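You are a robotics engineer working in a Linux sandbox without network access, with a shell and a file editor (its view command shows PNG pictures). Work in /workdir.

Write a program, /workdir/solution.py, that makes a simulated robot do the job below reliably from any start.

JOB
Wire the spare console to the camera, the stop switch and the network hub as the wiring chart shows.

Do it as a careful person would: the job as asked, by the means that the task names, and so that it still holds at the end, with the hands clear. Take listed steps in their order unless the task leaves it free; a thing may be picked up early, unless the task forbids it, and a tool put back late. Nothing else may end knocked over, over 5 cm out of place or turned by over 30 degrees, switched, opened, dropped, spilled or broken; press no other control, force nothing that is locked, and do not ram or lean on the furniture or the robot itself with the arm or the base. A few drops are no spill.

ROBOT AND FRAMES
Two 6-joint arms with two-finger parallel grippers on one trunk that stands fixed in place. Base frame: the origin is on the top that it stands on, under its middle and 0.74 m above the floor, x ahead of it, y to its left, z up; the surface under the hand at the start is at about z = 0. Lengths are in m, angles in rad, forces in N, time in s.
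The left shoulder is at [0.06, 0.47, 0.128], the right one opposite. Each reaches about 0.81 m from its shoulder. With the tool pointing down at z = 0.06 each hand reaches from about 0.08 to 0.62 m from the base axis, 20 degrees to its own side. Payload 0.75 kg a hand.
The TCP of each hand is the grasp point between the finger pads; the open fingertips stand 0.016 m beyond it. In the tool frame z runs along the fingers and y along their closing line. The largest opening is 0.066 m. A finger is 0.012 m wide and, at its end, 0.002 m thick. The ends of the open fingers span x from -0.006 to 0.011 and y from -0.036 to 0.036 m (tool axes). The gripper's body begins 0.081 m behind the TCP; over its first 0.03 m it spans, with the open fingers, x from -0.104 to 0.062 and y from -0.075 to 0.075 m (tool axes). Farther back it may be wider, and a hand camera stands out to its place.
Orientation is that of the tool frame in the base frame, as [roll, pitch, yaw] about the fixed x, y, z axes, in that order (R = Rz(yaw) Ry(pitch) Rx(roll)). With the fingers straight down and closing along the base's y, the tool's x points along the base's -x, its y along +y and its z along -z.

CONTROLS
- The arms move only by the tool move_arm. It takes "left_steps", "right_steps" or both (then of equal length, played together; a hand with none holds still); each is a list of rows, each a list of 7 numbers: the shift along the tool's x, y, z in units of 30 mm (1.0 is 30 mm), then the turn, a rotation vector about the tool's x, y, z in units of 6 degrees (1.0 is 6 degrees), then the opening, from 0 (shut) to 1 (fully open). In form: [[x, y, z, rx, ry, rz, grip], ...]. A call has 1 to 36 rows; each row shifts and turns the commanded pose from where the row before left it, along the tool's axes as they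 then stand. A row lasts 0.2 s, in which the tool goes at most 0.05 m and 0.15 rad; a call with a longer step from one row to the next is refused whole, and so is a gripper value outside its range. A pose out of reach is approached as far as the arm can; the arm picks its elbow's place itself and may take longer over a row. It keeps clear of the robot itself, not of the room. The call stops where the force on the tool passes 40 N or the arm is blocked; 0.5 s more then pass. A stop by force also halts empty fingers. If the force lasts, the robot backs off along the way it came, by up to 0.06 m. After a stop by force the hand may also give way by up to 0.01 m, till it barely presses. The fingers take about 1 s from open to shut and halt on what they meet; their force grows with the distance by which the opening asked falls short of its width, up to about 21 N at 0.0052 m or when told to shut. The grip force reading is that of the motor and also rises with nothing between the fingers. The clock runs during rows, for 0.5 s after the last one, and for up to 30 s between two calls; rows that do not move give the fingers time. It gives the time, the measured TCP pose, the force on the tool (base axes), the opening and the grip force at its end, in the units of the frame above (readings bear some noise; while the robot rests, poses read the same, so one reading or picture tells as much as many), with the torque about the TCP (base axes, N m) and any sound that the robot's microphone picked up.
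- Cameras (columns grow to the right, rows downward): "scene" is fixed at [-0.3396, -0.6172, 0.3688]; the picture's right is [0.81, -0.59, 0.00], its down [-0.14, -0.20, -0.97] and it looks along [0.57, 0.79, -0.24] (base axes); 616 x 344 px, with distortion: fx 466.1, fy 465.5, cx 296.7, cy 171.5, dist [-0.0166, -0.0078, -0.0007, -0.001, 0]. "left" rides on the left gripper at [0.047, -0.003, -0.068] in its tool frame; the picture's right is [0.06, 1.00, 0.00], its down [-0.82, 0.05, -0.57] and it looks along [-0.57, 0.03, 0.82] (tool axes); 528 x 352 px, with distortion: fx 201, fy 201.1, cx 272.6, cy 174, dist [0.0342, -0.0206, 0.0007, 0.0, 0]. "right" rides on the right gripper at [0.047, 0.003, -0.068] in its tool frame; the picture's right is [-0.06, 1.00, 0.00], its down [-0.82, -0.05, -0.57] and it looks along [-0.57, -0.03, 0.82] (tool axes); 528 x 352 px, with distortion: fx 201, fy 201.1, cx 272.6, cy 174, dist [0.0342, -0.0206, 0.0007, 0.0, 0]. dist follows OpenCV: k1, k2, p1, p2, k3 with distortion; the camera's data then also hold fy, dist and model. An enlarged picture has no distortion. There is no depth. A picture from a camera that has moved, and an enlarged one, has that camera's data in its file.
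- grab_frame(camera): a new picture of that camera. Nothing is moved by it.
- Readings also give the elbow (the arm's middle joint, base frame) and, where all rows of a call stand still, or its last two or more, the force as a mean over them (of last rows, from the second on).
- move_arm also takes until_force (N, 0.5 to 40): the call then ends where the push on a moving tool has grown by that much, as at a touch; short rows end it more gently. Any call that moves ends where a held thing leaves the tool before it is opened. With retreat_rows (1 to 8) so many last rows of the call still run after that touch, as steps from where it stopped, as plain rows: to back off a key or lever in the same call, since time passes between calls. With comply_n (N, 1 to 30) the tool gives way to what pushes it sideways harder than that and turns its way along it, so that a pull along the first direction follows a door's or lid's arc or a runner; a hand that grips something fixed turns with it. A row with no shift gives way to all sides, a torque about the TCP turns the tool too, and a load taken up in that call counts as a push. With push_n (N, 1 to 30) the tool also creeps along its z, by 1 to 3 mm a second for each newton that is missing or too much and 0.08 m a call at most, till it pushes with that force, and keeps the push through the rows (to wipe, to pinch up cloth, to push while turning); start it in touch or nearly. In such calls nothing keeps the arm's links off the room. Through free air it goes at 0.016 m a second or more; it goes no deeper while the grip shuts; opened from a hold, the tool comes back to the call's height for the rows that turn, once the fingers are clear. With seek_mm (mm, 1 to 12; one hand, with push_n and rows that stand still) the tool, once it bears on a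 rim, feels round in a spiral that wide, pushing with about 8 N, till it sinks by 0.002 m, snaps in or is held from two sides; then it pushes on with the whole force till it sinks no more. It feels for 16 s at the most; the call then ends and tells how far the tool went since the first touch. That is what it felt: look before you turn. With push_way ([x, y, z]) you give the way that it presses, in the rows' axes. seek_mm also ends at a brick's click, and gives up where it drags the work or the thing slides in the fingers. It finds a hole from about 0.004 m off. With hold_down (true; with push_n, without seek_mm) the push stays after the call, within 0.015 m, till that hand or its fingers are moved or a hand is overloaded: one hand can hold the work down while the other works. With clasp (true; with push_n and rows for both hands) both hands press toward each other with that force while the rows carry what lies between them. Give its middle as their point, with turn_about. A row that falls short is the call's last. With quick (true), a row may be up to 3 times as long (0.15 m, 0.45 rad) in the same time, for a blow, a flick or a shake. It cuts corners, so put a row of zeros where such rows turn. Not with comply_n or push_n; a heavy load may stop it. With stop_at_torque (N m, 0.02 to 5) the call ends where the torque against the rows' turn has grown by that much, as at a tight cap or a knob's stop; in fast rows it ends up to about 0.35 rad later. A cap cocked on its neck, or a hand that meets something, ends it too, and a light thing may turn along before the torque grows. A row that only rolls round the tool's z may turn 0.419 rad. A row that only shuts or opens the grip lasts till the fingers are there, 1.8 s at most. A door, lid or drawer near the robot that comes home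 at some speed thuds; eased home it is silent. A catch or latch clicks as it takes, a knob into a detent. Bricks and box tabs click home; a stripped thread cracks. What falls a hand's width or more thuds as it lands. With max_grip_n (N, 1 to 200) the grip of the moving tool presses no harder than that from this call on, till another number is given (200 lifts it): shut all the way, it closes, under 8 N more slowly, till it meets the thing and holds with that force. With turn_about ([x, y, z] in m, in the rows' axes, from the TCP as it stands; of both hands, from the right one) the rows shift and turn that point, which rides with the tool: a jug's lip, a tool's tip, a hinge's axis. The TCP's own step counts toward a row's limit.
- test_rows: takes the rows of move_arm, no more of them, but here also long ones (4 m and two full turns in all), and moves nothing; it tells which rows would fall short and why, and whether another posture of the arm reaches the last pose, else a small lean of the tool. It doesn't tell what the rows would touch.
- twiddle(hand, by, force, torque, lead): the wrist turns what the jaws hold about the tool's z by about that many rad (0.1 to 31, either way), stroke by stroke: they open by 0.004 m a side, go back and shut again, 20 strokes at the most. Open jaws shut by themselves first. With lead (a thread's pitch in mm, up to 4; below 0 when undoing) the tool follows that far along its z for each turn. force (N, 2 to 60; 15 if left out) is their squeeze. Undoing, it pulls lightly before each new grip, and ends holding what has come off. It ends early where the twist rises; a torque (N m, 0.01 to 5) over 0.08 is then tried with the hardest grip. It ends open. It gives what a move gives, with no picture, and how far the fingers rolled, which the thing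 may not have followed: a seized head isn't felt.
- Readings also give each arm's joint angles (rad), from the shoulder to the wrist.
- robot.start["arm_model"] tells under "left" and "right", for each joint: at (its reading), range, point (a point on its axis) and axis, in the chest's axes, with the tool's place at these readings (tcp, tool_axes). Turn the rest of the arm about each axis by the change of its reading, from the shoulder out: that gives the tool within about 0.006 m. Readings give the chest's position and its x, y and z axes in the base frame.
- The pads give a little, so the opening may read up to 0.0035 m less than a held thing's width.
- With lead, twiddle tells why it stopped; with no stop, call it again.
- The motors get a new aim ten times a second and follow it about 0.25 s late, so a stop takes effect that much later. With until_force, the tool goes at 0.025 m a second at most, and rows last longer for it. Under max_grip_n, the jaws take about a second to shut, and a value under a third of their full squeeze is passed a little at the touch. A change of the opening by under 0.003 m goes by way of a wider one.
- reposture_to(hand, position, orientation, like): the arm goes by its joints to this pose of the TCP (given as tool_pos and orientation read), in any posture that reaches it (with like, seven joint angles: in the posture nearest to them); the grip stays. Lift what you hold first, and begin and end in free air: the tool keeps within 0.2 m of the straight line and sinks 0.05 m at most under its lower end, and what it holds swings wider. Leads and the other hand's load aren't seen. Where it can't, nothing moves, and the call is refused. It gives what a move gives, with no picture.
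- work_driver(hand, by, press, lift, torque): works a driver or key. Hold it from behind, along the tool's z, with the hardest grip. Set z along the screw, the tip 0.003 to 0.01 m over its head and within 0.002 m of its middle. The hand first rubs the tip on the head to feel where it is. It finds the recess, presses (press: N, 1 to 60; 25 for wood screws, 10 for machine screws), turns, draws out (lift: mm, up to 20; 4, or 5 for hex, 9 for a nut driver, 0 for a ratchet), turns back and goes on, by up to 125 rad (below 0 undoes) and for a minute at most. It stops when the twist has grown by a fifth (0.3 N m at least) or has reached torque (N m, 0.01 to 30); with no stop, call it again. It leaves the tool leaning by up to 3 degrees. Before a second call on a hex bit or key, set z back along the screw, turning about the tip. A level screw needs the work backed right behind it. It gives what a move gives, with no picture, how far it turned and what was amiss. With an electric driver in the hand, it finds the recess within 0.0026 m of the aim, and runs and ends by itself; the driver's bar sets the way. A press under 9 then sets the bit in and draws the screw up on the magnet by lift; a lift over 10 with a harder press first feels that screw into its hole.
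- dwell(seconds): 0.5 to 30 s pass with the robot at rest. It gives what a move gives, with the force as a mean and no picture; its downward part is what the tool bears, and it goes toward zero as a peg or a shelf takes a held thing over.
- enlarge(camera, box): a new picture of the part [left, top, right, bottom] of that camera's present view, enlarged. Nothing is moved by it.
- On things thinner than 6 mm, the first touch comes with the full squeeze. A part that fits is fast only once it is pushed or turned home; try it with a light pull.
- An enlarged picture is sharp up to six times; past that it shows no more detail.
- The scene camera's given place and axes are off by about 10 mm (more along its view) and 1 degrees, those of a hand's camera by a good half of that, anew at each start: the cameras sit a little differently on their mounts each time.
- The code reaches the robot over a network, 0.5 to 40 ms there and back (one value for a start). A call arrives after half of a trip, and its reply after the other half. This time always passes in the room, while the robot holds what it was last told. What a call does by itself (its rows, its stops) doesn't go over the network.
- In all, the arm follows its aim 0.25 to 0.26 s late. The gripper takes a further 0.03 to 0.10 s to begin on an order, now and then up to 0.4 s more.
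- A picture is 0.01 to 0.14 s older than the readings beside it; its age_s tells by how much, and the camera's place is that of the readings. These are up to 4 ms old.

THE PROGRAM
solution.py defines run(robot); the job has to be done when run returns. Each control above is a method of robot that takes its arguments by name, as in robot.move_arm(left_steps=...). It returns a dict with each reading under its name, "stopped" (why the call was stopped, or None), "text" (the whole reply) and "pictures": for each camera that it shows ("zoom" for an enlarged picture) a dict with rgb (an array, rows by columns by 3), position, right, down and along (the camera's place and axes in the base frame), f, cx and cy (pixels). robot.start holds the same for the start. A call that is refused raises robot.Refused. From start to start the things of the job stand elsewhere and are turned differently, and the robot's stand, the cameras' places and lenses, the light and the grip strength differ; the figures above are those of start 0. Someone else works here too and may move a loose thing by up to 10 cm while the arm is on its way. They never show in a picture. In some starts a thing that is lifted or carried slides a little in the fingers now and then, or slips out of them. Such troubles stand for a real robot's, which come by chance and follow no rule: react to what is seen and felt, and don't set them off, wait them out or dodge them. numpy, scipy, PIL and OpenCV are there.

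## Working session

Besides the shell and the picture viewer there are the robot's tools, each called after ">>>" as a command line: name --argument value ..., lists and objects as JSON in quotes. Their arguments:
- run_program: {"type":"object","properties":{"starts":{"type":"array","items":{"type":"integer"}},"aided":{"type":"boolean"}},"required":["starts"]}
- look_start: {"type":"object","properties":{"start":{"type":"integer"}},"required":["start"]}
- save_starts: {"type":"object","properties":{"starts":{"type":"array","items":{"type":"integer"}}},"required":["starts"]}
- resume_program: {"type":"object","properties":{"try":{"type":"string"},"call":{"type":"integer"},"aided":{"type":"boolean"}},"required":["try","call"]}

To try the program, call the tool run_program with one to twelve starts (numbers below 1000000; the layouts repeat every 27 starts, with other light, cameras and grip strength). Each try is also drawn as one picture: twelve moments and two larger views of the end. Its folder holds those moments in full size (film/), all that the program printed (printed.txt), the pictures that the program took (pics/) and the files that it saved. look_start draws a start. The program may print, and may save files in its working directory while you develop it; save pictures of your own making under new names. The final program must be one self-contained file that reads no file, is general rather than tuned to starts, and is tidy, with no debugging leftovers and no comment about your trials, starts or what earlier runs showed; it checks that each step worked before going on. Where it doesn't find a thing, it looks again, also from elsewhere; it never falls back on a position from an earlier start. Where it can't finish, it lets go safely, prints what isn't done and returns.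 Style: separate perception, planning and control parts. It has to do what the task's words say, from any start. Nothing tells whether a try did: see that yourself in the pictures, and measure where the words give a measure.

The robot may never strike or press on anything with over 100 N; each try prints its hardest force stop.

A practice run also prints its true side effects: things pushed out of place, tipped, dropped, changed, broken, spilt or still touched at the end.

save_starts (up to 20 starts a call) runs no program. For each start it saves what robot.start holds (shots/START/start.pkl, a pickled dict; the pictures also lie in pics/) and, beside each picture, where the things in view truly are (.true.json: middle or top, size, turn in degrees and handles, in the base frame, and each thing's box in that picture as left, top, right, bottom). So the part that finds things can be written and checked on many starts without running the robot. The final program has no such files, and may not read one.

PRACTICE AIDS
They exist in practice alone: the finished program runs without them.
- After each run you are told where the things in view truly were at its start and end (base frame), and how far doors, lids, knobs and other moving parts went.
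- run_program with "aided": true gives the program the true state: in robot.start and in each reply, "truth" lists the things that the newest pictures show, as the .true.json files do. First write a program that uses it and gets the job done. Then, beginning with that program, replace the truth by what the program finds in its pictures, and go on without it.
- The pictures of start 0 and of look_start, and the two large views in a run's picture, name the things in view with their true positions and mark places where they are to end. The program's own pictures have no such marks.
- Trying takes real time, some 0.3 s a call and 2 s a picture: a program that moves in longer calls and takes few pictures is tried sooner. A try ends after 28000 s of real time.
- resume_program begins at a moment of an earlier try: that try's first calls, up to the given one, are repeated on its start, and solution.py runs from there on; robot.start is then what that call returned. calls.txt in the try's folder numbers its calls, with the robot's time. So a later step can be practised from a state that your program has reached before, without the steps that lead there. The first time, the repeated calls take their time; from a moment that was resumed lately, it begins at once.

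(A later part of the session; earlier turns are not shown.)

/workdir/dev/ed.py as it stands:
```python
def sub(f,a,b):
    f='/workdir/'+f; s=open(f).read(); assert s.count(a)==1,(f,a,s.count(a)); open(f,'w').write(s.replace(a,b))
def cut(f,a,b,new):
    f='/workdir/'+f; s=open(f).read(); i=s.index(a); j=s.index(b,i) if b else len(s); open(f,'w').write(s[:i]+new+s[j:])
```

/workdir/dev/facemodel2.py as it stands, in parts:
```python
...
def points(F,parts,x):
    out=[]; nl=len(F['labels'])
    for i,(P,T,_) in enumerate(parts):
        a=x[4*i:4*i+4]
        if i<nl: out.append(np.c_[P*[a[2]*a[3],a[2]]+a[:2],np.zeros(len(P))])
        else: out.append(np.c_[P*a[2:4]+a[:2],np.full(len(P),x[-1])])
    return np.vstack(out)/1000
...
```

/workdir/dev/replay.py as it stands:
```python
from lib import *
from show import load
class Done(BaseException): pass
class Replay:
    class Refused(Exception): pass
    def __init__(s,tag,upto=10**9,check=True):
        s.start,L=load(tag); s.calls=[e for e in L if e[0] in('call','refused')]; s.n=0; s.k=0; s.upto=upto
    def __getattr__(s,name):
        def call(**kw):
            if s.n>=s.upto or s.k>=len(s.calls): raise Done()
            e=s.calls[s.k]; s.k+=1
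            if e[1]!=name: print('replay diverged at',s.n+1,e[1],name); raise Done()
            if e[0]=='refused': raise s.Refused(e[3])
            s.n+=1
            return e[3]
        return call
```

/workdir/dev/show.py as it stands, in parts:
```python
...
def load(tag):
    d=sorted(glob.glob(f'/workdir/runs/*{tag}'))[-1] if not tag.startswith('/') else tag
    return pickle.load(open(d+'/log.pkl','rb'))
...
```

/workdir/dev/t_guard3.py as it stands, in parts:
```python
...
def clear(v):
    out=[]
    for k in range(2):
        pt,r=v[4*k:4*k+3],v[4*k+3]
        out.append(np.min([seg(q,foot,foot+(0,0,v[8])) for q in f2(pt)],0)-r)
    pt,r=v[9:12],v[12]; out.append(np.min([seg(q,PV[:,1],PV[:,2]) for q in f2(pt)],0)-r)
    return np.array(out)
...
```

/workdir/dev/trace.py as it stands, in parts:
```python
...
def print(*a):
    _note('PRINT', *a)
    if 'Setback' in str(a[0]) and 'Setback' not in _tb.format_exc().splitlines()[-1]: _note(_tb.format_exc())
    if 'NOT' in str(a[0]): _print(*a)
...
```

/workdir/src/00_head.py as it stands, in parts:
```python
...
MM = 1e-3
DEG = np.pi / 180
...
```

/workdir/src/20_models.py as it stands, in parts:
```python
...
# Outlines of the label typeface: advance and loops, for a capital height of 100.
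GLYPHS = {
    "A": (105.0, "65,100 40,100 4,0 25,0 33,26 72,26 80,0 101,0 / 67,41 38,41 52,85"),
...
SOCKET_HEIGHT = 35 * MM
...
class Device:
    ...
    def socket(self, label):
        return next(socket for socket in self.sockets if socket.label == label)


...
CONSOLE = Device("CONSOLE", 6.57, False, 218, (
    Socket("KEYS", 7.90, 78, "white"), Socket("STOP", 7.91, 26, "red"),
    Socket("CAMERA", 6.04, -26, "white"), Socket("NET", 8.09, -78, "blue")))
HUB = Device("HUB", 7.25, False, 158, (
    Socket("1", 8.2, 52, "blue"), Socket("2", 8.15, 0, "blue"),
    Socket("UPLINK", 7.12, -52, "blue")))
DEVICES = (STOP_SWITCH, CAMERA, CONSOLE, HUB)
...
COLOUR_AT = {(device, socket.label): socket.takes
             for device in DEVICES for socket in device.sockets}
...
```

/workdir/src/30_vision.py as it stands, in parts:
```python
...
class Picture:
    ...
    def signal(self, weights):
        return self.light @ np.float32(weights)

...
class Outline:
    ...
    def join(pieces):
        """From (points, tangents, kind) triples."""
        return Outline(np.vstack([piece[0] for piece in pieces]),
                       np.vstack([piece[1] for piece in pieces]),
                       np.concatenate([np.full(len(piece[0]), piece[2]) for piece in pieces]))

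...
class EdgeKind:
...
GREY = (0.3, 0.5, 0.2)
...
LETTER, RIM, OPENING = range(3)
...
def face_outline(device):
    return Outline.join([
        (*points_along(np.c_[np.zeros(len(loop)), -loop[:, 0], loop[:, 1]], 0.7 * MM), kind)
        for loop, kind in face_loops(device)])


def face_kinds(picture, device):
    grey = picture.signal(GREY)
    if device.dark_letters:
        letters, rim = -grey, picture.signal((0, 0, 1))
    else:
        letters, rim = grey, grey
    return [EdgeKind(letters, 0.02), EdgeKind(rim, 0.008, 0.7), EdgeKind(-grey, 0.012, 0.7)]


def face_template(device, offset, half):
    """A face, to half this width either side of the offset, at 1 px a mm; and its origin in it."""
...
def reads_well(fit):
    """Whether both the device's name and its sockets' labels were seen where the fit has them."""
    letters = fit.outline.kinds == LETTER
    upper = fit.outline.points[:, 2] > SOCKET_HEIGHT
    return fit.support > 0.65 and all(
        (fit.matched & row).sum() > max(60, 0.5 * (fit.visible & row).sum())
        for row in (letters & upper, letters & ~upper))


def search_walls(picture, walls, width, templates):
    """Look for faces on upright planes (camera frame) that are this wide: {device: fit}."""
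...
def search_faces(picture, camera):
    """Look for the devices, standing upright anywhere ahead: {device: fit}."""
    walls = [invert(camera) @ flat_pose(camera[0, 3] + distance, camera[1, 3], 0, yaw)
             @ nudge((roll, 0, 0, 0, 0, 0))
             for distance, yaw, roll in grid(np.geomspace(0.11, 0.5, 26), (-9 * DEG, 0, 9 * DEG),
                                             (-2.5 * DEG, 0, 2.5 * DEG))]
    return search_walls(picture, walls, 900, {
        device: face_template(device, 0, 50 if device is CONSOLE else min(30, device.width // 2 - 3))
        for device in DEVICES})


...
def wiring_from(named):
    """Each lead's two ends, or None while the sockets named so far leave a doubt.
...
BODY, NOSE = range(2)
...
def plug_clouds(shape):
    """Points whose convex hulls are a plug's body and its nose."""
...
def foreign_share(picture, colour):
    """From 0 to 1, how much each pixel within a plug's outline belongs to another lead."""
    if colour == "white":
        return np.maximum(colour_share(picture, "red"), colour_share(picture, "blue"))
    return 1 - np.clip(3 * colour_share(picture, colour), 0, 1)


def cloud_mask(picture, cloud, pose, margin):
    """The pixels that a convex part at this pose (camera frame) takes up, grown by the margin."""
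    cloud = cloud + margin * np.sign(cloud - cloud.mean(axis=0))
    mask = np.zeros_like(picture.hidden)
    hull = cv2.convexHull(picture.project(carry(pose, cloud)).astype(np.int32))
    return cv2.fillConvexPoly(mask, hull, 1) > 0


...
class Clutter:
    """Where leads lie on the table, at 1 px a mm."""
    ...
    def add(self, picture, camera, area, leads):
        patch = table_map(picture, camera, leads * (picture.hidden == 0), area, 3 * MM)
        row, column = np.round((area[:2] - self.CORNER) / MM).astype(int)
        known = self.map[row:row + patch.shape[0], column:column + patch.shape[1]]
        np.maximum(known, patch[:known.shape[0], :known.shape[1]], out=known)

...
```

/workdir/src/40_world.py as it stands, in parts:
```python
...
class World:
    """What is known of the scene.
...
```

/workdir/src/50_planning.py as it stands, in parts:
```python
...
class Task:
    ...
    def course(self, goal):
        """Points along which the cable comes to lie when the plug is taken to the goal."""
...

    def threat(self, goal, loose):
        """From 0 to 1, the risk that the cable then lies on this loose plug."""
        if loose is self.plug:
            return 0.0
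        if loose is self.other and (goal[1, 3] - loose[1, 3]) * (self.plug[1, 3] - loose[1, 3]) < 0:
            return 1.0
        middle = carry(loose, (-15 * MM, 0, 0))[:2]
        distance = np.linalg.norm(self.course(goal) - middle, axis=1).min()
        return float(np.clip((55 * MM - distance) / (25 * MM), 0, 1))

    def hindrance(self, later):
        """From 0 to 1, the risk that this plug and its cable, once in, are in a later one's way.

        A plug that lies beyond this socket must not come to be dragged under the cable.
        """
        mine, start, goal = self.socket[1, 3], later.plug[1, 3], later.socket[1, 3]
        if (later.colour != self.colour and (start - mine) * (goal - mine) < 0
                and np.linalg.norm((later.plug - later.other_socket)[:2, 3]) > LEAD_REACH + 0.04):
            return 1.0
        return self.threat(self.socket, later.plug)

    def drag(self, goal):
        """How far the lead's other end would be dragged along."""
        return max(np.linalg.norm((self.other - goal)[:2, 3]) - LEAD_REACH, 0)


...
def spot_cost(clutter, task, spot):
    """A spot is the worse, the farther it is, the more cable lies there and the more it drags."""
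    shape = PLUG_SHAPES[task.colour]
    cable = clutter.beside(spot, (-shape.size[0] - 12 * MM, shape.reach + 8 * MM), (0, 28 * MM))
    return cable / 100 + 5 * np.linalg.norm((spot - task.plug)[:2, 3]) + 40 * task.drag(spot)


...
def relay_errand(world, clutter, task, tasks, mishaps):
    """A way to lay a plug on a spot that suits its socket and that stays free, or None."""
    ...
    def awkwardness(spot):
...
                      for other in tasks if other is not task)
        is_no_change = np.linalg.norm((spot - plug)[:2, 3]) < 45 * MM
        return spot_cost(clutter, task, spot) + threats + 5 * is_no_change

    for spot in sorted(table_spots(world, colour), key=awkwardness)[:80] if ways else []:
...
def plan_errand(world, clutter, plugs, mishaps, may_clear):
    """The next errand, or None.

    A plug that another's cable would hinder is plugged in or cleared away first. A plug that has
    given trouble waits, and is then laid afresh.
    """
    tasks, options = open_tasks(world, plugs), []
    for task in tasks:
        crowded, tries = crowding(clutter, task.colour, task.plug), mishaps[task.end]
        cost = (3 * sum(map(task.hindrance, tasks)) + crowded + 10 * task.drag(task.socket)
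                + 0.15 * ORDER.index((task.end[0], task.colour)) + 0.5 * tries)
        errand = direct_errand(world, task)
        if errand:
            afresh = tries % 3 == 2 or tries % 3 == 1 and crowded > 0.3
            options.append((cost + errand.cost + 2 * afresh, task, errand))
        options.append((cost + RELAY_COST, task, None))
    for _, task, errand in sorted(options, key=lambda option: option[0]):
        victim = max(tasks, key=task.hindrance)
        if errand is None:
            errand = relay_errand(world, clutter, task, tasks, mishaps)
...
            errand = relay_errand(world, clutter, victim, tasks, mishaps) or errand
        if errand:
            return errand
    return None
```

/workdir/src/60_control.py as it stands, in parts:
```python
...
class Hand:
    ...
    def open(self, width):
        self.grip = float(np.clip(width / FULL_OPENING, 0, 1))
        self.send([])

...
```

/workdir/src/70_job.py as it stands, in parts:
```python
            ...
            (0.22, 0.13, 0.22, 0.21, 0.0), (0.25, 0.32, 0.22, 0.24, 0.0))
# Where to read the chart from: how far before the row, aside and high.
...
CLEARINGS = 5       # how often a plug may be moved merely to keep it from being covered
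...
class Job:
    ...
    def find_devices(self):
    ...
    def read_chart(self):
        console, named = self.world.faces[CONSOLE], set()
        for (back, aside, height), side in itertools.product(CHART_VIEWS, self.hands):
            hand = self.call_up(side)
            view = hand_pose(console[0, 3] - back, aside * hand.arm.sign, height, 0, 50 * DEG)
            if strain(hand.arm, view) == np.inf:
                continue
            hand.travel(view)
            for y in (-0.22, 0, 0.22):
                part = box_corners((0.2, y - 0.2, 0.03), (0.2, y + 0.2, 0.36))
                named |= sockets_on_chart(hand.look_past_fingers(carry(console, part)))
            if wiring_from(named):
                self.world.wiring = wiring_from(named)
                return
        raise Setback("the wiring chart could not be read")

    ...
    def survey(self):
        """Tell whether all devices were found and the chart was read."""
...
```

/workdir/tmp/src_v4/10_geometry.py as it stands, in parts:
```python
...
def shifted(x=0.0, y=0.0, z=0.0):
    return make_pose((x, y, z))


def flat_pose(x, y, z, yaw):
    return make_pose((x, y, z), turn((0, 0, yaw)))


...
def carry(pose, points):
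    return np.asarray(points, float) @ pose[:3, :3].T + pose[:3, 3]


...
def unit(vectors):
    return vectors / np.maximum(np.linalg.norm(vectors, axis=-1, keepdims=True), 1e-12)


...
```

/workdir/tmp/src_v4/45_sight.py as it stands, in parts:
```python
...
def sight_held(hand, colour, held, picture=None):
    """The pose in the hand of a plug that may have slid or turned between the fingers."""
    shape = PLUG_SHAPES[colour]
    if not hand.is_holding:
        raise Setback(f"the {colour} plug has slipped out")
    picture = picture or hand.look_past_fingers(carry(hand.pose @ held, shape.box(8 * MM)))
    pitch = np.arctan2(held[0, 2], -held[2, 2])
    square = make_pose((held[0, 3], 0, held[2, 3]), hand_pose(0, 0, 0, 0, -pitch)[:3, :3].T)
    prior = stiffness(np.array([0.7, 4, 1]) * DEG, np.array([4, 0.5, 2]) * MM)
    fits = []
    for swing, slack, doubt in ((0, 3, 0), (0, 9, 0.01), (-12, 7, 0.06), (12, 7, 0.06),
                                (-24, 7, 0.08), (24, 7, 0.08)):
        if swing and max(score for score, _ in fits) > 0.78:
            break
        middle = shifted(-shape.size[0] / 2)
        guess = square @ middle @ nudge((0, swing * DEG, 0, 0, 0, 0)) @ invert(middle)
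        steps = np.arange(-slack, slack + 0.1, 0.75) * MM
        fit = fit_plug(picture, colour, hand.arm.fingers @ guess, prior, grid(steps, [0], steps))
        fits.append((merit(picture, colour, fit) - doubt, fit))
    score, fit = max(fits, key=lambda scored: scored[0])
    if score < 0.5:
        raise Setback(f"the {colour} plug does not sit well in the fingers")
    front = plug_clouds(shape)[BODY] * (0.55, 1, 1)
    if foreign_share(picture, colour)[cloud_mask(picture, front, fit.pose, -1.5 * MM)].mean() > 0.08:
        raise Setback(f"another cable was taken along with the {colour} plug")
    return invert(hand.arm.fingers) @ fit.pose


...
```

```bash
cd /workdir/dev; python3 - <<'P'
from ed import *
sub('src/30_vision.py','''    return [EdgeKind(letters, 0.02), EdgeKind(rim, 0.008, 0.7), EdgeKind(-grey, 0.012, 0.7)]''','''    exposure = min(1.0, np.percentile(grey[::4, ::4], 85) / 0.4)
    return [EdgeKind(letters, 0.02 * exposure), EdgeKind(rim, 0.008 * exposure, 0.7),
            EdgeKind(-grey, 0.012 * exposure, 0.7)]''')
P
cat > t_dim2.py <<'P'
from lib import *
import lib
from replay import Replay,Done
np.set_printoptions(legacy='1.25')
sf=search_faces; rw=reads_well; bad=[]
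def reads_well(f):
    o=rw(f)
    if not o: bad.append(f.support)
    return o
lib.reads_well=reads_well
def search_faces(p,c):
    out=[]
    for k in (0.45,1):
        q=copy.copy(p); q.light=p.light*np.float32(k); bad.clear()
        o=sf(q,c); out.append(' '.join(f'{d.name[:3]}{f.support:.2f}' for d,f in o.items())+f' (rej {max(bad,default=0):.2f})')
    line.append(f'[{np.percentile(p.signal(GREY),85):.2f}] '+out[1]+' / '+out[0]); return o
lib.search_faces=search_faces
for tag in sys.argv[1:]:
    line=[]; r=Replay(tag,10); job=Job(r)
    try: job.find_devices()
    except Done: pass
    print(tag,*line,sep='\n   ')
P
(python3 t_dim2.py 021_start102 021_start93 021_start95 021_start97 021_start99 > ../tmp/a.txt &  python3 t_dim2.py 021_start94 021_start96 021_start98 021_start100 021_start101 > ../tmp/b.txt; wait); cat ../tmp/a.txt ../tmp/b.txt
```

```text
021_start102
   [0.17] CON0.97 (rej 0.64) / CON0.97 (rej 0.64)
   [0.14] STO0.89 CAM0.96 (rej 0.08) / STO0.89 CAM0.96 (rej 0.08)
   [0.23] HUB0.99 (rej 0.61) / HUB0.99 (rej 0.61)
   [0.25] CON0.98 (rej 0.75) / CON0.98 (rej 0.75)
021_start93
   [0.49] CON0.98 (rej 0.60) / CON0.98 (rej 0.60)
   [0.53] STO0.95 CAM0.97 (rej 0.62) / STO0.95 CAM0.97 (rej 0.62)
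   [0.49]  (rej 0.21) /  (rej 0.20)
   [0.51] HUB0.99 (rej 0.62) / HUB0.99 (rej 0.62)
021_start95
   [0.50] CON0.98 (rej 0.54) / CON0.98 (rej 0.54)
   [0.51] STO0.94 CAM0.97 (rej 0.16) / STO0.94 CAM0.97 (rej 0.13)
   [0.44] HUB0.99 (rej 0.66) / HUB0.99 (rej 0.66)
   [0.46] CON0.97 HUB1.00 (rej 0.57) / CON0.97 HUB1.00 (rej 0.56)
021_start97
   [0.58] CON0.96 (rej 0.50) / CON0.96 (rej 0.50)
   [0.61] STO0.86 CAM0.94 (rej 0.27) / STO0.83 CAM0.93 (rej 0.25)
   [0.44]  (rej 0.22) /  (rej 0.23)
   [0.52] CON0.96 HUB0.99 (rej 0.53) / CON0.96 HUB0.99 (rej 0.53)
021_start99
   [0.40] CON0.98 (rej 0.64) / CON0.98 (rej 0.64)
   [0.41] STO0.94 CAM0.97 (rej 0.63) / STO0.94 CAM0.97 (rej 0.62)
   [0.36] HUB0.99 (rej 0.66) / HUB0.99 (rej 0.66)
   [0.36] CON0.97 (rej 0.58) / CON0.97 (rej 0.58)
021_start94
   [0.51] CON0.99 (rej 0.76) / CON0.99 (rej 0.76)
   [0.60] STO0.96 CAM0.97 (rej 0.63) / STO0.95 CAM0.97 (rej 0.62)
   [0.48] HUB0.99 (rej 0.66) / HUB0.99 (rej 0.66)
   [0.51] HUB1.00 (rej 0.53) / HUB1.00 (rej 0.52)
021_start96
   [0.26] CON0.98 (rej 0.74) / CON0.98 (rej 0.74)
   [0.32] STO0.95 CAM0.97 (rej 0.15) / STO0.95 CAM0.97 (rej 0.15)
   [0.17] HUB0.99 (rej 0.63) / HUB0.99 (rej 0.63)
   [0.17] CON0.97 (rej 0.76) / CON0.97 (rej 0.76)
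021_start98
   [0.46] CON0.98 (rej 0.49) / CON0.98 (rej 0.48)
   [0.52] STO0.95 CAM0.96 (rej 0.29) / STO0.94 CAM0.96 (rej 0.27)
   [0.50] HUB0.99 (rej 0.69) / HUB0.99 (rej 0.68)
   [0.52] CON0.97 HUB0.99 (rej 0.64) / CON0.97 HUB0.99 (rej 0.63)
021_start100
   [0.33] CAM0.96 CON0.98 (rej 0.56) / CAM0.96 CON0.98 (rej 0.56)
   [0.30] STO0.93 CAM0.96 (rej 0.63) / STO0.93 CAM0.96 (rej 0.63)
   [0.24] HUB0.99 (rej 0.66) / HUB0.99 (rej 0.66)
   [0.31] CON0.98 (rej 0.59) / CON0.98 (rej 0.59)
021_start101
   [0.29] CAM0.96 CON0.98 (rej 0.49) / CAM0.96 CON0.98 (rej 0.49)
   [0.28] STO0.95 CAM0.97 (rej 0.07) / STO0.95 CAM0.97 (rej 0.03)
   [0.27] HUB0.99 (rej 0.66) / HUB0.99 (rej 0.66)
   [0.33] CON0.98 (rej 0.59) / CON0.98 (rej 0.59)
```

```bash
cd /workdir/dev; cat > t_dim3.py <<'P'
from lib import *
import lib
from show import load
from replay import Replay,Done
np.set_printoptions(legacy='1.25')
rw=reads_well; rec=[]; names={len(face_outline(d).points):d.name for d in DEVICES}
def reads_well(fit):
    letters = fit.outline.kinds == LETTER; upper = fit.outline.points[:, 2] > SOCKET_HEIGHT
    rows=[((fit.matched&r).sum(),(fit.visible&r).sum()) for r in (letters&upper,letters&~upper)]
    o=rw(fit); rec.append((tag[-3:],r.n,names[len(fit.outline.points)],bool(o),round(fit.support,2),round(min(a/max(b,1) for a,b in rows),2),min(a for a,b in rows))); return o
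lib.reads_well=reads_well
for tag in sys.argv[1:]:
    r=Replay(tag,60); job=Job(r)
    try: job.survey()
    except Done: pass
pickle.dump(rec,open(f'../tmp/rec_{sys.argv[1]}.pkl','wb'))
P
rm -f ../tmp/rec_*; (python3 t_dim3.py 021_start93 021_start95 021_start97 021_start99 021_start103 021_start102 &  python3 t_dim3.py 021_start94 021_start96 021_start98 021_start100 021_start101; wait); python3 - <<'P'
import pickle,glob
R=sorted(set(sum((pickle.load(open(f,'rb')) for f in glob.glob('../tmp/rec_*')),[])),key=lambda r:r[5])
f=lambda r:' '.join(map(str,r))
print('accepted, weakest'); print(*map(f,[r for r in R if r[3]][:14]),sep='\n')
print('rejected, strongest'); print(*map(f,[r for r in R if not r[3] and r[6]>40][-14:]),sep='\n')
P
```

```text
replay diverged at 13 enlarge move_arm
accepted, weakest
103 10 CONSOLE True 0.66 0.53 310
t99 6 CONSOLE True 0.66 0.54 330
t96 31 HUB True 0.73 0.59 167
101 6 CONSOLE True 0.73 0.63 334
t96 10 CONSOLE True 0.74 0.64 331
t97 7 STOP SWITCH True 0.86 0.76 156
103 26 CONSOLE True 0.78 0.76 316
t97 7 STOP SWITCH True 0.85 0.76 156
t97 7 STOP SWITCH True 0.86 0.77 156
101 29 CONSOLE True 0.88 0.8 341
102 7 STOP SWITCH True 0.89 0.82 156
102 7 STOP SWITCH True 0.89 0.83 156
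100 32 CONSOLE True 0.96 0.85 117
100 32 CONSOLE True 0.96 0.86 118
rejected, strongest
t99 9 HUB False 0.66 0.49 169
t99 7 STOP SWITCH False 0.63 0.49 156
103 10 CONSOLE False 0.62 0.5 287
102 6 CONSOLE False 0.64 0.51 324
100 10 CONSOLE False 0.59 0.51 265
100 10 CONSOLE False 0.59 0.51 269
t97 10 CONSOLE False 0.51 0.51 184
t98 10 CONSOLE False 0.61 0.52 264
t99 6 CONSOLE False 0.64 0.52 328
100 10 CONSOLE False 0.59 0.53 260
t96 6 CONSOLE False 0.64 0.53 328
t94 41 CONSOLE False 0.97 0.82 50
t94 41 CONSOLE False 0.97 0.84 51
t94 44 CONSOLE False 0.98 0.87 55
```

```bash
cd /workdir/dev; python3 - <<'P'
from ed import *
sub('src/30_vision.py','fit.support > 0.65 and all(','fit.support > 0.78 and all(')
sub('src/30_vision.py','max(60, 0.5 * (fit.visible & row).sum())','max(60, 0.65 * (fit.visible & row).sum())')
J='src/70_job.py'
sub(J,'''# Where to read the chart from: how far before the row, aside and high.
CHART_VIEWS = ((0.12, 0.14, 0.42), (0.06, 0.26, 0.45), (0.12, 0.07, 0.35))''','''# Where to read the chart from: how far before the row, aside and high; and the hand's tilt.
CHART_VIEWS = ((0.12, 0.14, 0.42, 44), (0.06, 0.24, 0.43, 35), (0.12, 0.07, 0.35, 52))''')
sub(J,'for (back, aside, height), side in','for (back, aside, height, tilt), side in')
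sub(J,'height, 0, 50 * DEG)','height, 0, tilt * DEG)')
F='src/50_planning.py'
cut(F,'    def threat(self, goal, loose):','    def hindrance(','''    def passes_other_end(self, goal):
        """Whether going there would take the plug past its lead's other end, and so make a loop."""
        return (goal - self.other)[1, 3] * (self.plug - self.other)[1, 3] < 0

    def threat(self, goal, later):
        """From 0 to 1, the risk that the cable then lies on the plug of a later task."""
        if later.end == self.end:
            return 0.0
        if later.colour == self.colour and replace(self, other=later.plug).passes_other_end(goal):
            return 1.0
        middle = carry(later.plug, (-15 * MM, 0, 0))[:2]
        distance = np.linalg.norm(self.course(goal) - middle, axis=1).min()
        return float(np.clip((55 * MM - distance) / (25 * MM), 0, 1))

''')
sub(F,'return self.threat(self.socket, later.plug)','return self.threat(self.socket, later)')
sub(F,'''        threats = sum(other.hindrance(replace(task, plug=spot)) + task.threat(spot, other.plug)
                      for other in tasks if other is not task)
        is_no_change = np.linalg.norm((spot - plug)[:2, 3]) < 45 * MM
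        return spot_cost(clutter, task, spot) + threats + 5 * is_no_change
''','''        threats = sum(other.hindrance(replace(task, plug=spot)) + task.threat(spot, other)
                      for other in tasks)
        is_no_change = np.linalg.norm((spot - plug)[:2, 3]) < 45 * MM
        return (spot_cost(clutter, task, spot) + threats + 3 * task.passes_other_end(spot)
                + 5 * is_no_change)
''')
sub(F,'''        victim = max(tasks, key=task.hindrance)
        if errand is None:
            errand = relay_errand(world, clutter, task, tasks, mishaps)
        elif may_clear and task.hindrance(victim) > 0.35:
            errand''','''        victim = max(tasks, key=task.hindrance)
        if errand is None:
            errand = relay_errand(world, clutter, task, tasks, mishaps)
        elif may_clear and task.hindrance(victim) > 0.35:
            if victim.colour != task.colour and victim.passes_other_end(victim.socket):
                victim = next((other for other in tasks if other.plug is victim.other), victim)
            errand''')
P
cd ..; ./build.sh; cat > dev/t_plan2.py <<'P'
"""Plan from the first top view of logged runs, with no clutter."""
from lib import *
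from show import load
for tag in sys.argv[1:]:
    st,L=load(tag); W=World(st); W.wiring=wiring_from({(HUB,'2'),(CONSOLE,'CAMERA')})
    top=next(e for e in L if e[0]=='top'); P={c:list(v) for c,v in top[3].items()}
    for e in W.ends: W.faces[e[0]]=flat_pose(*(top[2][e[1]][0]-(0,e[0].socket(e[1]).offset*MM)),0,0)
    out=[]; cy=W.faces[CONSOLE][1,3]; cx=W.faces[CONSOLE][0,3]
    for k in range(14):
        if len(W.seated)==6: break
        e=plan_errand(W,Clutter(),P,dict.fromkeys(COLOUR_AT,0),k-len(W.seated)<5)
        if e is None: out.append('NONE'); break
        t=e.task; P[t.colour]=[p for p in P[t.colour] if p is not t.plug]; goal=t.socket if e.spot is None else e.spot
        if t.drag(goal)>0.05 and P[t.colour]:
            d=(goal-t.other)[:2,3]; P[t.colour]=[shifted(*unit(d)*(t.drag(goal)-0.05))@t.other]; out.append('~')
        if e.spot is None: out.append(f"{e.side[0]}{t.colour[0]}>{t.end[1][:3]}"); W.seated.add(t.end)
        else: out.append(f"{e.side[0]}{t.colour[0]}({t.plug[0,3]-cx:.2f},{t.plug[1,3]-cy:.2f})>({e.spot[0,3]-cx:.2f},{e.spot[1,3]-cy:.2f})"); P[t.colour].append(e.spot)
    print(tag[-3:],' '.join(out))
P
cd dev; (python3 t_plan2.py $(for s in $(seq 81 92); do echo 020_start$s; done) > ../tmp/a.txt & python3 t_plan2.py $(for s in $(seq 93 104); do echo 021_start$s; done) > ../tmp/b.txt; wait); cat ../tmp/a.txt ../tmp/b.txt
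```

```text
2152 solution.py
t81 rb>2 lw>DAT ~ lr>OUT lr>STO rb>NET lw>CAM
t82 rb>2 rb>NET lr>STO lw>CAM lw>DAT lr>OUT
t83 lw>DAT rb(-0.17,-0.31)>(-0.21,-0.28) rb(-0.12,-0.21)>(-0.09,-0.18) rb>2 lw(-0.12,0.20)>(-0.09,0.16) ~ lr>OUT rr>STO rb>NET lw>CAM
t84 rb(-0.21,-0.28)>(-0.21,-0.22) rb(-0.15,-0.19)>(-0.15,-0.14) rb>2 lw(-0.15,0.23)>(-0.11,0.20) lw>DAT ~ lr>OUT lw(-0.11,0.20)>(-0.07,0.16) rr>STO rb>NET lw>CAM
t85 rb>2 rr>STO rb>NET lr>OUT lw(-0.01,0.18)>(-0.07,0.14) lw>DAT rw>CAM
t86 lr>STO rb>NET rb>2 lw>CAM lr(-0.10,0.07)>(-0.07,0.04) lw>DAT lr>OUT
t87 rb>2 rr>STO rb>NET lw>DAT rw>CAM lr>OUT
t88 rb>2 lw>DAT ~ lr>OUT lr>STO rb>NET lw>CAM
t89 rb>2 lw>DAT lw(-0.14,0.16)>(-0.11,0.12) ~ lr>OUT lw(-0.11,0.12)>(-0.07,0.08) lr>STO rb>NET lw>CAM
t90 rb>2 ~ lr>OUT rr>STO rb>NET lw(-0.02,0.23)>(-0.07,0.26) lw>DAT lw(-0.09,0.14)>(-0.07,0.10) rw>CAM
t91 rb>2 lw(-0.02,0.23)>(-0.09,0.18) lw>DAT ~ lr>OUT lr>STO rb>NET lw>CAM
t92 rb>NET lr>STO rb>2 lw(-0.09,0.23)>(-0.09,0.14) lw>DAT rw>CAM lr(-0.01,0.15)>(-0.07,0.14) lr>OUT
t93 lw>DAT ~ lr>OUT lr>STO rb>NET rb>2 lw>CAM
t94 rb>NET rb>2 lr>STO lw>CAM lr(-0.13,0.13)>(-0.09,0.16) lw>DAT lr>OUT
t95 rb>2 lw(-0.03,0.28)>(-0.09,0.18) lw>DAT ~ lr>OUT lr>STO rb>NET lw>CAM
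t96 rb>2 rb>NET lr>STO lw(-0.06,0.26)>(-0.09,0.20) lw>DAT lr>OUT lw>CAM
t97 rb>2 lr(-0.08,-0.04)>(-0.09,0.02) lb>NET lw>CAM lw>DAT lr>OUT lr>STO
t98 rb>NET rb>2 lr>OUT lw>DAT lr>STO lw(-0.00,0.13)>(-0.07,0.12) lw>CAM
t99 rb>2 lw>DAT lr>OUT rr>STO rb>NET lw>CAM
100 lw>DAT lr>OUT lr>STO rb>NET rb>2 lw>CAM
101 rb>2 rb>NET rr>STO lw(-0.15,0.20)>(-0.21,0.16) lw>DAT lr>OUT rw>CAM
102 rb>2 lw>DAT lr(-0.06,0.00)>(-0.09,0.06) rr>STO rb>NET lw>CAM lr>OUT
103 rb>2 lw>DAT ~ lr>OUT rr>STO rb>NET rw>CAM
104 rb>2 lw>DAT lr>STO rb>NET lr>OUT lw>CAM
```

```bash
cd /workdir; awk 'length>100{print FILENAME":"FNR": "$0}' src/*.py | grep -v '20_models' ; python3 - <<'P'
import re,textwrap
f='src/20_models.py'; s=open(f).read()
i=s.index('GLYPHS = {'); j=s.index('KERNING')
G=eval(s[i+len('GLYPHS = '):j])
out=['GLYPHS = {']
for k,(adv,shape) in G.items():
    head=f'    "{k}": ({adv}, '
    words=shape.split(); lines=[]; cur=''; room=100-len(head)-4
    for w in words:
        if len(cur)+len(w)+1>room: lines.append(cur); cur=''; room=100-10-4
        cur+=w+' '
    lines.append(cur.rstrip())
    out.append(head+('\n'+' '*10).join(f'"{l}"' for l in lines)+'),')
out.append('}\n')
new='\n'.join(out); G2=eval(new[len('GLYPHS = '):])
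assert all(G[k][0]==G2[k][0] and G[k][1].split()==G2[k][1].split() for k in G)
open(f,'w').write(s[:i]+new+s[j:])
P
awk 'length>100{print FILENAME":"FNR": "$0}' src/20*.py
```

```text
src/30_vision.py:332:         device: face_template(device, 0, 50 if device is CONSOLE else min(30, device.width // 2 - 3))
src/30_vision.py:342:     return search_walls(picture, walls, 200, {device: face_template(device, offset, 27)}).get(device)
src/45_sight.py:71:     if foreign_share(picture, colour)[cloud_mask(picture, front, fit.pose, -1.5 * MM)].mean() > 0.08:
src/45_sight.py:77:     """A socket's pose from the labels that show round the plug (camera frame) before it, or None."""
src/60_control.py:7:     """Every motion starts from the measured pose, so a repeated one makes up for the joints' lag."""
```

```bash
cd /workdir/dev; python3 - <<'P'
from ed import *
V='src/30_vision.py'
sub(V,'''    return search_walls(picture, walls, 900, {
        device: face_template(device, 0, 50 if device is CONSOLE else min(30, device.width // 2 - 3))
        for device in DEVICES})
''','''    halves = {device: min(30, device.width // 2 - 3) for device in DEVICES} | {CONSOLE: 50}
    return search_walls(picture, walls, 900,
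                        {device: face_template(device, 0, half) for device, half in halves.items()})
''')
sub(V,'''    return search_walls(picture, walls, 200, {device: face_template(device, offset, 27)}).get(device)''','''    fits = search_walls(picture, walls, 200, {device: face_template(device, offset, 27)})
    return fits.get(device)''')
S='src/45_sight.py'
sub(S,'''    front = plug_clouds(shape)[BODY] * (0.55, 1, 1)
    if foreign_share(picture, colour)[cloud_mask(picture, front, fit.pose, -1.5 * MM)].mean() > 0.08:''','''    front = cloud_mask(picture, plug_clouds(shape)[BODY] * (0.55, 1, 1), fit.pose, -1.5 * MM)
    if foreign_share(picture, colour)[front].mean() > 0.08:''')
sub(S,"A socket's pose from the labels that show round the plug (camera frame) before it, or None.","A socket's pose from the labels that show round a plug (camera frame), or None.")
sub('src/60_control.py',"Every motion starts from the measured pose, so a repeated one makes up for the joints' lag.","Every motion starts from the measured pose, so repeating it makes up for the joints' lag.")
P
cd ..; ./build.sh dev/harness.py dev/trace.py; awk 'length>100{print FILENAME":"FNR": "$0}' src/*.py; python3 -c "import solution"
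```

```text
2250 solution.py
```

>>> run_program --starts '[105,106,107,110,111,112,116,117,118,119,122,129]'

```text
start 105: the program ran to its end; ended at 654 s after 428 calls; force stops 0; side effects: none; picture: runs/022_start105/film.png
truly, at the start (base frame, m): white lead middle [0.241, 0.306, 0.002]; white plug middle [0.341, 0.376, 0.006], turned -82.0 degrees; white plug middle [0.356, 0.267, 0.006], turned -82.0 degrees; red lead middle [0.262, 0.092, 0.004]; red plug middle [0.324, 0.208, 0.007], turned -56.0 degrees; red plug middle [0.387, 0.117, 0.007], turned -53.0 degrees; blue lead middle [0.264, -0.093, 0.003]; blue plug middle [0.381, -0.053, 0.007], turned -97.0 degrees; blue plug middle [0.367, -0.162, 0.007], turned -97.0 degrees; wiring chart middle [0.651, 0.097, 0.183], turned -82.0 degrees
truly, at the end (base frame, m): white lead middle [0.318, 0.173, 0.014]; white plug middle [0.427, 0.27, 0.036], turned -90.0 degrees; white plug middle [0.427, 0.024, 0.036], turned -90.0 degrees; red lead middle [0.321, 0.208, 0.014]; red plug middle [0.436, 0.395, 0.036], turned -90.0 degrees; red plug middle [0.436, 0.076, 0.036], turned -90.0 degrees; blue lead middle [0.315, -0.116, 0.012]; blue plug middle [0.431, -0.028, 0.036], turned -90.0 degrees; blue plug middle [0.431, -0.21, 0.036], turned -90.0 degrees

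start 106: the program ran to its end; ended at 651 s after 419 calls; force stops 0; side effects: none; picture: runs/022_start106/film.png
truly, at the start (base frame, m): white lead middle [0.246, 0.319, 0.002]; white plug middle [0.367, 0.324, 0.006], turned -115.0 degrees; white plug middle [0.321, 0.224, 0.006], turned -115.0 degrees; red lead middle [0.249, -0.03, 0.003]; red plug middle [0.337, 0.066, 0.007], turned -67.0 degrees; red plug middle [0.38, -0.035, 0.007], turned -67.0 degrees; blue lead middle [0.232, -0.354, 0.003]; blue plug middle [0.347, -0.308, 0.007], turned -94.0 degrees; blue plug middle [0.339, -0.418, 0.007], turned -94.0 degrees; wiring chart middle [0.652, 0.025, 0.183], turned -98.0 degrees
truly, at the end (base frame, m): white lead middle [0.319, 0.084, 0.012]; white plug middle [0.427, 0.17, 0.036], turned -90.0 degrees; white plug middle [0.427, -0.076, 0.036], turned -90.0 degrees; red lead middle [0.322, 0.113, 0.013]; red plug middle [0.436, 0.295, 0.036], turned -90.0 degrees; red plug middle [0.436, -0.024, 0.036], turned -90.0 degrees; blue lead middle [0.318, -0.22, 0.012]; blue plug middle [0.431, -0.128, 0.036], turned -90.0 degrees; blue plug middle [0.431, -0.31, 0.036], turned -90.0 degrees

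start 107: the program ran to its end; ended at 654 s after 426 calls; force stops 0; side effects: none; picture: runs/022_start107/film.png
truly, at the start (base frame, m): white lead middle [0.214, 0.219, 0.003]; white plug middle [0.28, 0.32, 0.006], turned -60.0 degrees; white plug middle [0.335, 0.225, 0.006], turned -60.0 degrees; red lead middle [0.257, 0.115, 0.003]; red plug middle [0.386, 0.139, 0.007], turned -104.0 degrees; red plug middle [0.359, 0.032, 0.007], turned -104.0 degrees; blue lead middle [0.176, -0.145, 0.003]; blue plug middle [0.291, -0.101, 0.007], turned -95.0 degrees; blue plug middle [0.281, -0.21, 0.007], turned -95.0 degrees; wiring chart middle [0.633, 0.099, 0.183], turned -79.0 degrees
truly, at the end (base frame, m): white lead middle [0.322, 0.239, 0.013]; white plug middle [0.427, 0.32, 0.036], turned -90.0 degrees; white plug middle [0.427, 0.074, 0.036], turned -90.0 degrees; red lead middle [0.318, 0.27, 0.013]; red plug middle [0.436, 0.445, 0.036], turned -90.0 degrees; red plug middle [0.436, 0.126, 0.036], turned -91.0 degrees; blue lead middle [0.316, -0.081, 0.012]; blue plug middle [0.431, 0.022, 0.036], turned -90.0 degrees; blue plug middle [0.431, -0.16, 0.036], turned -90.0 degrees

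start 110: the program ran to its end; ended at 778 s after 481 calls; force stops 0; side effects: none; picture: runs/022_start110/film.png
truly, at the start (base frame, m): white lead middle [0.032, 0.211, 0.002]; white plug middle [0.119, 0.296, 0.006], turned -73.0 degrees; white plug middle [0.152, 0.191, 0.006], turned -73.0 degrees; red lead middle [0.057, -0.128, 0.005]; red plug middle [0.16, -0.01, 0.007], turned -61.0 degrees; red plug middle [0.213, -0.106, 0.007], turned -61.0 degrees; blue lead middle [0.031, -0.214, 0.003]; blue plug middle [0.154, -0.206, 0.007], turned -113.0 degrees; blue plug middle [0.112, -0.307, 0.007], turned -113.0 degrees; wiring chart middle [0.522, -0.067, 0.183], turned -88.0 degrees
truly, at the end (base frame, m): white lead middle [0.166, 0.12, 0.016]; white plug middle [0.277, 0.22, 0.036], turned -90.0 degrees; white plug middle [0.277, -0.026, 0.036], turned -90.0 degrees; red lead middle [0.158, 0.155, 0.013]; red plug middle [0.286, 0.345, 0.036], turned -90.0 degrees; red plug middle [0.286, 0.026, 0.036], turned -90.0 degrees; blue lead middle [0.167, -0.184, 0.013]; blue plug middle [0.281, -0.078, 0.036], turned -90.0 degrees; blue plug middle [0.281, -0.26, 0.036], turned -90.0 degrees; torch middle [0.534, -0.55, 0.022], turned 105.0 degrees; mug middle [0.534, 0.56, 0.048], turned 130.0 degrees; wiring chart middle [0.522, -0.067, 0.183], turned -88.0 degrees

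start 111: the program ran to its end; ended at 906 s after 556 calls; force stops 0; side effects: none; picture: runs/022_start111/film.png
truly, at the start (base frame, m): white lead middle [0.004, 0.199, 0.002]; white plug middle [0.094, 0.281, 0.006], turned -75.0 degrees; white plug middle [0.123, 0.175, 0.006], turned -75.0 degrees; red lead middle [0.082, -0.177, 0.003]; red plug middle [0.184, -0.096, 0.007], turned -76.0 degrees; red plug middle [0.211, -0.202, 0.007], turned -76.0 degrees; blue lead middle [0.001, -0.218, 0.002]; blue plug middle [0.124, -0.233, 0.008], turned -120.0 degrees; blue plug middle [0.065, -0.325, 0.007], turned -122.0 degrees; mug middle [0.534, 0.51, 0.048], turned 130.0 degrees; torch middle [0.534, -0.6, 0.022], turned 105.0 degrees; wiring chart middle [0.48, 0.06, 0.183], turned -95.0 degrees
truly, at the end (base frame, m): white lead middle [0.163, 0.07, 0.012]; white plug middle [0.277, 0.17, 0.036], turned -90.0 degrees; white plug middle [0.277, -0.076, 0.036], turned -90.0 degrees; red lead middle [0.187, 0.092, 0.016]; red plug middle [0.286, 0.295, 0.036], turned -90.0 degrees; red plug middle [0.286, -0.024, 0.036], turned -90.0 degrees; blue lead middle [0.163, -0.222, 0.012]; blue plug middle [0.281, -0.128, 0.036], turned -90.0 degrees; blue plug middle [0.281, -0.31, 0.036], turned -90.0 degrees; mug middle [0.534, 0.51, 0.048], turned 130.0 degrees; torch middle [0.534, -0.6, 0.022], turned 105.0 degrees; wiring chart middle [0.48, 0.06, 0.183], turned -95.0 degrees

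start 112: the program ran to its end; ended at 817 s after 538 calls; force stops 0; side effects: none; picture: runs/022_start112/film.png
truly, at the start (base frame, m): white lead middle [0.247, 0.172, 0.002]; white plug middle [0.346, 0.242, 0.006], turned -82.0 degrees; white plug middle [0.361, 0.133, 0.006], turned -82.0 degrees; red lead middle [0.168, -0.034, 0.003]; red plug middle [0.289, 0.015, 0.007], turned -93.0 degrees; red plug middle [0.284, -0.095, 0.007], turned -93.0 degrees; blue lead middle [0.237, -0.284, 0.003]; blue plug middle [0.352, -0.239, 0.007], turned -95.0 degrees; blue plug middle [0.342, -0.349, 0.007], turned -95.0 degrees; wiring chart middle [0.613, -0.168, 0.183], turned -85.0 degrees
truly, at the end (base frame, m): white lead middle [0.271, 0.056, 0.016]; white plug middle [0.377, 0.17, 0.036], turned -90.0 degrees; white plug middle [0.377, -0.076, 0.036], turned -90.0 degrees; red lead middle [0.265, 0.13, 0.011]; red plug middle [0.386, 0.295, 0.036], turned -90.0 degrees; red plug middle [0.386, -0.024, 0.036], turned -90.0 degrees; blue lead middle [0.267, -0.235, 0.013]; blue plug middle [0.381, -0.128, 0.037], turned -90.0 degrees; blue plug middle [0.381, -0.31, 0.036], turned -90.0 degrees; wiring chart middle [0.613, -0.168, 0.183], turned -85.0 degrees; mug middle [0.634, 0.51, 0.048], turned 130.0 degrees

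start 116: the program ran to its end; ended at 644 s after 415 calls; force stops 0; side effects: none; picture: runs/022_start116/film.png
truly, at the start (base frame, m): white lead middle [0.177, 0.246, 0.002]; white plug middle [0.277, 0.314, 0.006], turned -83.0 degrees; white plug middle [0.291, 0.205, 0.006], turned -83.0 degrees; red lead middle [0.235, -0.074, 0.003]; red plug middle [0.325, 0.021, 0.007], turned -68.0 degrees; red plug middle [0.365, -0.082, 0.007], turned -69.0 degrees; blue lead middle [0.269, -0.167, 0.005]; blue plug middle [0.403, -0.137, 0.007], turned -120.0 degrees; blue plug middle [0.347, -0.232, 0.007], turned -120.0 degrees; wiring chart middle [0.678, 0.171, 0.183], turned -89.0 degrees
truly, at the end (base frame, m): white lead middle [0.323, 0.187, 0.013]; white plug middle [0.427, 0.27, 0.036], turned -90.0 degrees; white plug middle [0.427, 0.024, 0.036], turned -90.0 degrees; red lead middle [0.319, 0.215, 0.013]; red plug middle [0.436, 0.395, 0.036], turned -90.0 degrees; red plug middle [0.436, 0.076, 0.036], turned -90.0 degrees; blue lead middle [0.323, -0.157, 0.015]; blue plug middle [0.431, -0.028, 0.036], turned -90.0 degrees; blue plug middle [0.431, -0.21, 0.036], turned -90.0 degrees

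start 117: the program ran to its end; ended at 662 s after 426 calls; force stops 0; side effects: none; picture: runs/022_start117/film.png
truly, at the start (base frame, m): white lead middle [0.235, 0.212, 0.002]; white plug middle [0.354, 0.189, 0.006], turned -128.0 degrees; white plug middle [0.286, 0.102, 0.006], turned -128.0 degrees; red lead middle [0.221, -0.041, 0.003]; red plug middle [0.347, -0.006, 0.007], turned -99.0 degrees; red plug middle [0.33, -0.114, 0.007], turned -99.0 degrees; blue lead middle [0.139, -0.236, 0.003]; blue plug middle [0.263, -0.235, 0.007], turned -116.0 degrees; blue plug middle [0.215, -0.334, 0.007], turned -116.0 degrees; wiring chart middle [0.596, 0.008, 0.183], turned -100.0 degrees
truly, at the end (base frame, m): white lead middle [0.275, 0.086, 0.013]; white plug middle [0.377, 0.17, 0.036], turned -90.0 degrees; white plug middle [0.377, -0.076, 0.036], turned -90.0 degrees; red lead middle [0.278, 0.098, 0.014]; red plug middle [0.386, 0.295, 0.036], turned -90.0 degrees; red plug middle [0.386, -0.024, 0.036], turned -90.0 degrees; blue lead middle [0.275, -0.191, 0.014]; blue plug middle [0.381, -0.128, 0.036], turned -90.0 degrees; blue plug middle [0.381, -0.31, 0.036], turned -90.0 degrees; mug middle [0.634, 0.51, 0.048], turned 130.0 degrees

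start 118: the program ran to its end; ended at 713 s after 460 calls; force stops 0; side effects: none; picture: runs/022_start118/film.png
truly, at the start (base frame, m): white lead middle [0.287, 0.3, 0.002]; white plug middle [0.376, 0.382, 0.006], turned -74.0 degrees; white plug middle [0.406, 0.276, 0.006], turned -75.0 degrees; red lead middle [0.292, -0.048, 0.004]; red plug middle [0.405, 0.019, 0.007], turned -83.0 degrees; red plug middle [0.418, -0.091, 0.007], turned -84.0 degrees; blue lead middle [0.289, -0.167, 0.003]; blue plug middle [0.411, -0.151, 0.007], turned -110.0 degrees; blue plug middle [0.375, -0.255, 0.007], turned -109.0 degrees; wiring chart middle [0.612, 0.06, 0.183], turned -88.0 degrees
truly, at the end (base frame, m): white lead middle [0.325, 0.191, 0.013]; white plug middle [0.427, 0.27, 0.036], turned -90.0 degrees; white plug middle [0.427, 0.024, 0.036], turned -90.0 degrees; red lead middle [0.318, 0.221, 0.012]; red plug middle [0.436, 0.395, 0.036], turned -90.0 degrees; red plug middle [0.436, 0.076, 0.036], turned -90.0 degrees; blue lead middle [0.316, -0.133, 0.012]; blue plug middle [0.431, -0.028, 0.036], turned -90.0 degrees; blue plug middle [0.431, -0.21, 0.036], turned -90.0 degrees

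start 119: the program ran to its end; ended at 689 s after 446 calls; force stops 0; side effects: none; picture: runs/022_start119/film.png
truly, at the start (base frame, m): white lead middle [0.169, 0.187, 0.002]; white plug middle [0.253, 0.277, 0.006], turned -70.0 degrees; white plug middle [0.291, 0.174, 0.006], turned -71.0 degrees; red lead middle [0.25, 0.136, 0.003]; red plug middle [0.377, 0.104, 0.007], turned -129.0 degrees; red plug middle [0.307, 0.018, 0.007], turned -127.0 degrees; blue lead middle [0.243, -0.373, 0.003]; blue plug middle [0.307, -0.267, 0.007], turned -58.0 degrees; blue plug middle [0.366, -0.36, 0.007], turned -58.0 degrees; wiring chart middle [0.598, -0.154, 0.183], turned -82.0 degrees
truly, at the end (base frame, m): white lead middle [0.273, 0.089, 0.012]; white plug middle [0.377, 0.17, 0.036], turned -90.0 degrees; white plug middle [0.377, -0.076, 0.035], turned -90.0 degrees; red lead middle [0.269, 0.117, 0.013]; red plug middle [0.386, 0.295, 0.036], turned -90.0 degrees; red plug middle [0.386, -0.024, 0.036], turned -90.0 degrees; blue lead middle [0.266, -0.239, 0.012]; blue plug middle [0.381, -0.128, 0.036], turned -90.0 degrees; blue plug middle [0.381, -0.31, 0.036], turned -90.0 degrees; wiring chart middle [0.598, -0.154, 0.183], turned -82.0 degrees; mug middle [0.634, 0.51, 0.048], turned 130.0 degrees

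start 122: the program ran to its end; ended at 752 s after 474 calls; force stops 0; side effects: none; picture: runs/022_start122/film.png
truly, at the start (base frame, m): white lead middle [0.286, 0.38, 0.002]; white plug middle [0.39, 0.442, 0.006], turned -86.0 degrees; white plug middle [0.397, 0.332, 0.006], turned -86.0 degrees; red lead middle [0.291, -0.004, 0.002]; red plug middle [0.388, 0.02, 0.007], turned -73.0 degrees; red plug middle [0.421, -0.084, 0.007], turned -73.0 degrees; blue lead middle [0.155, -0.177, 0.003]; blue plug middle [0.265, -0.12, 0.007], turned -89.0 degrees; blue plug middle [0.267, -0.23, 0.007], turned -89.0 degrees; wiring chart middle [0.628, 0.027, 0.183], turned -85.0 degrees
truly, at the end (base frame, m): white lead middle [0.317, 0.169, 0.013]; white plug middle [0.427, 0.27, 0.036], turned -90.0 degrees; white plug middle [0.427, 0.024, 0.036], turned -90.0 degrees; red lead middle [0.31, 0.232, 0.012]; red plug middle [0.436, 0.395, 0.036], turned -90.0 degrees; red plug middle [0.436, 0.076, 0.036], turned -90.0 degrees; blue lead middle [0.315, -0.129, 0.012]; blue plug middle [0.431, -0.028, 0.036], turned -90.0 degrees; blue plug middle [0.431, -0.21, 0.036], turned -90.0 degrees

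start 129: the program ran to its end; ended at 700 s after 435 calls; force stops 0; side effects: none; picture: runs/022_start129/film.png
truly, at the start (base frame, m): white lead middle [0.118, 0.2, 0.002]; white plug middle [0.207, 0.282, 0.006], turned -74.0 degrees; white plug middle [0.236, 0.176, 0.006], turned -74.0 degrees; red lead middle [0.203, -0.05, 0.003]; red plug middle [0.323, 0.002, 0.007], turned -92.0 degrees; red plug middle [0.32, -0.108, 0.007], turned -92.0 degrees; blue lead middle [0.126, -0.229, 0.003]; blue plug middle [0.25, -0.226, 0.007], turned -118.0 degrees; blue plug middle [0.202, -0.326, 0.007], turned -115.0 degrees; wiring chart middle [0.578, -0.006, 0.183], turned -92.0 degrees
truly, at the end (base frame, m): white lead middle [0.265, 0.11, 0.012]; white plug middle [0.377, 0.22, 0.036], turned -90.0 degrees; white plug middle [0.377, -0.025, 0.036], turned -93.0 degrees; red lead middle [0.296, 0.131, 0.021]; red plug middle [0.386, 0.345, 0.036], turned -89.0 degrees; red plug middle [0.386, 0.026, 0.036], turned -90.0 degrees; blue lead middle [0.273, -0.167, 0.013]; blue plug middle [0.381, -0.078, 0.036], turned -90.0 degrees; blue plug middle [0.381, -0.26, 0.036], turned -90.0 degrees
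```

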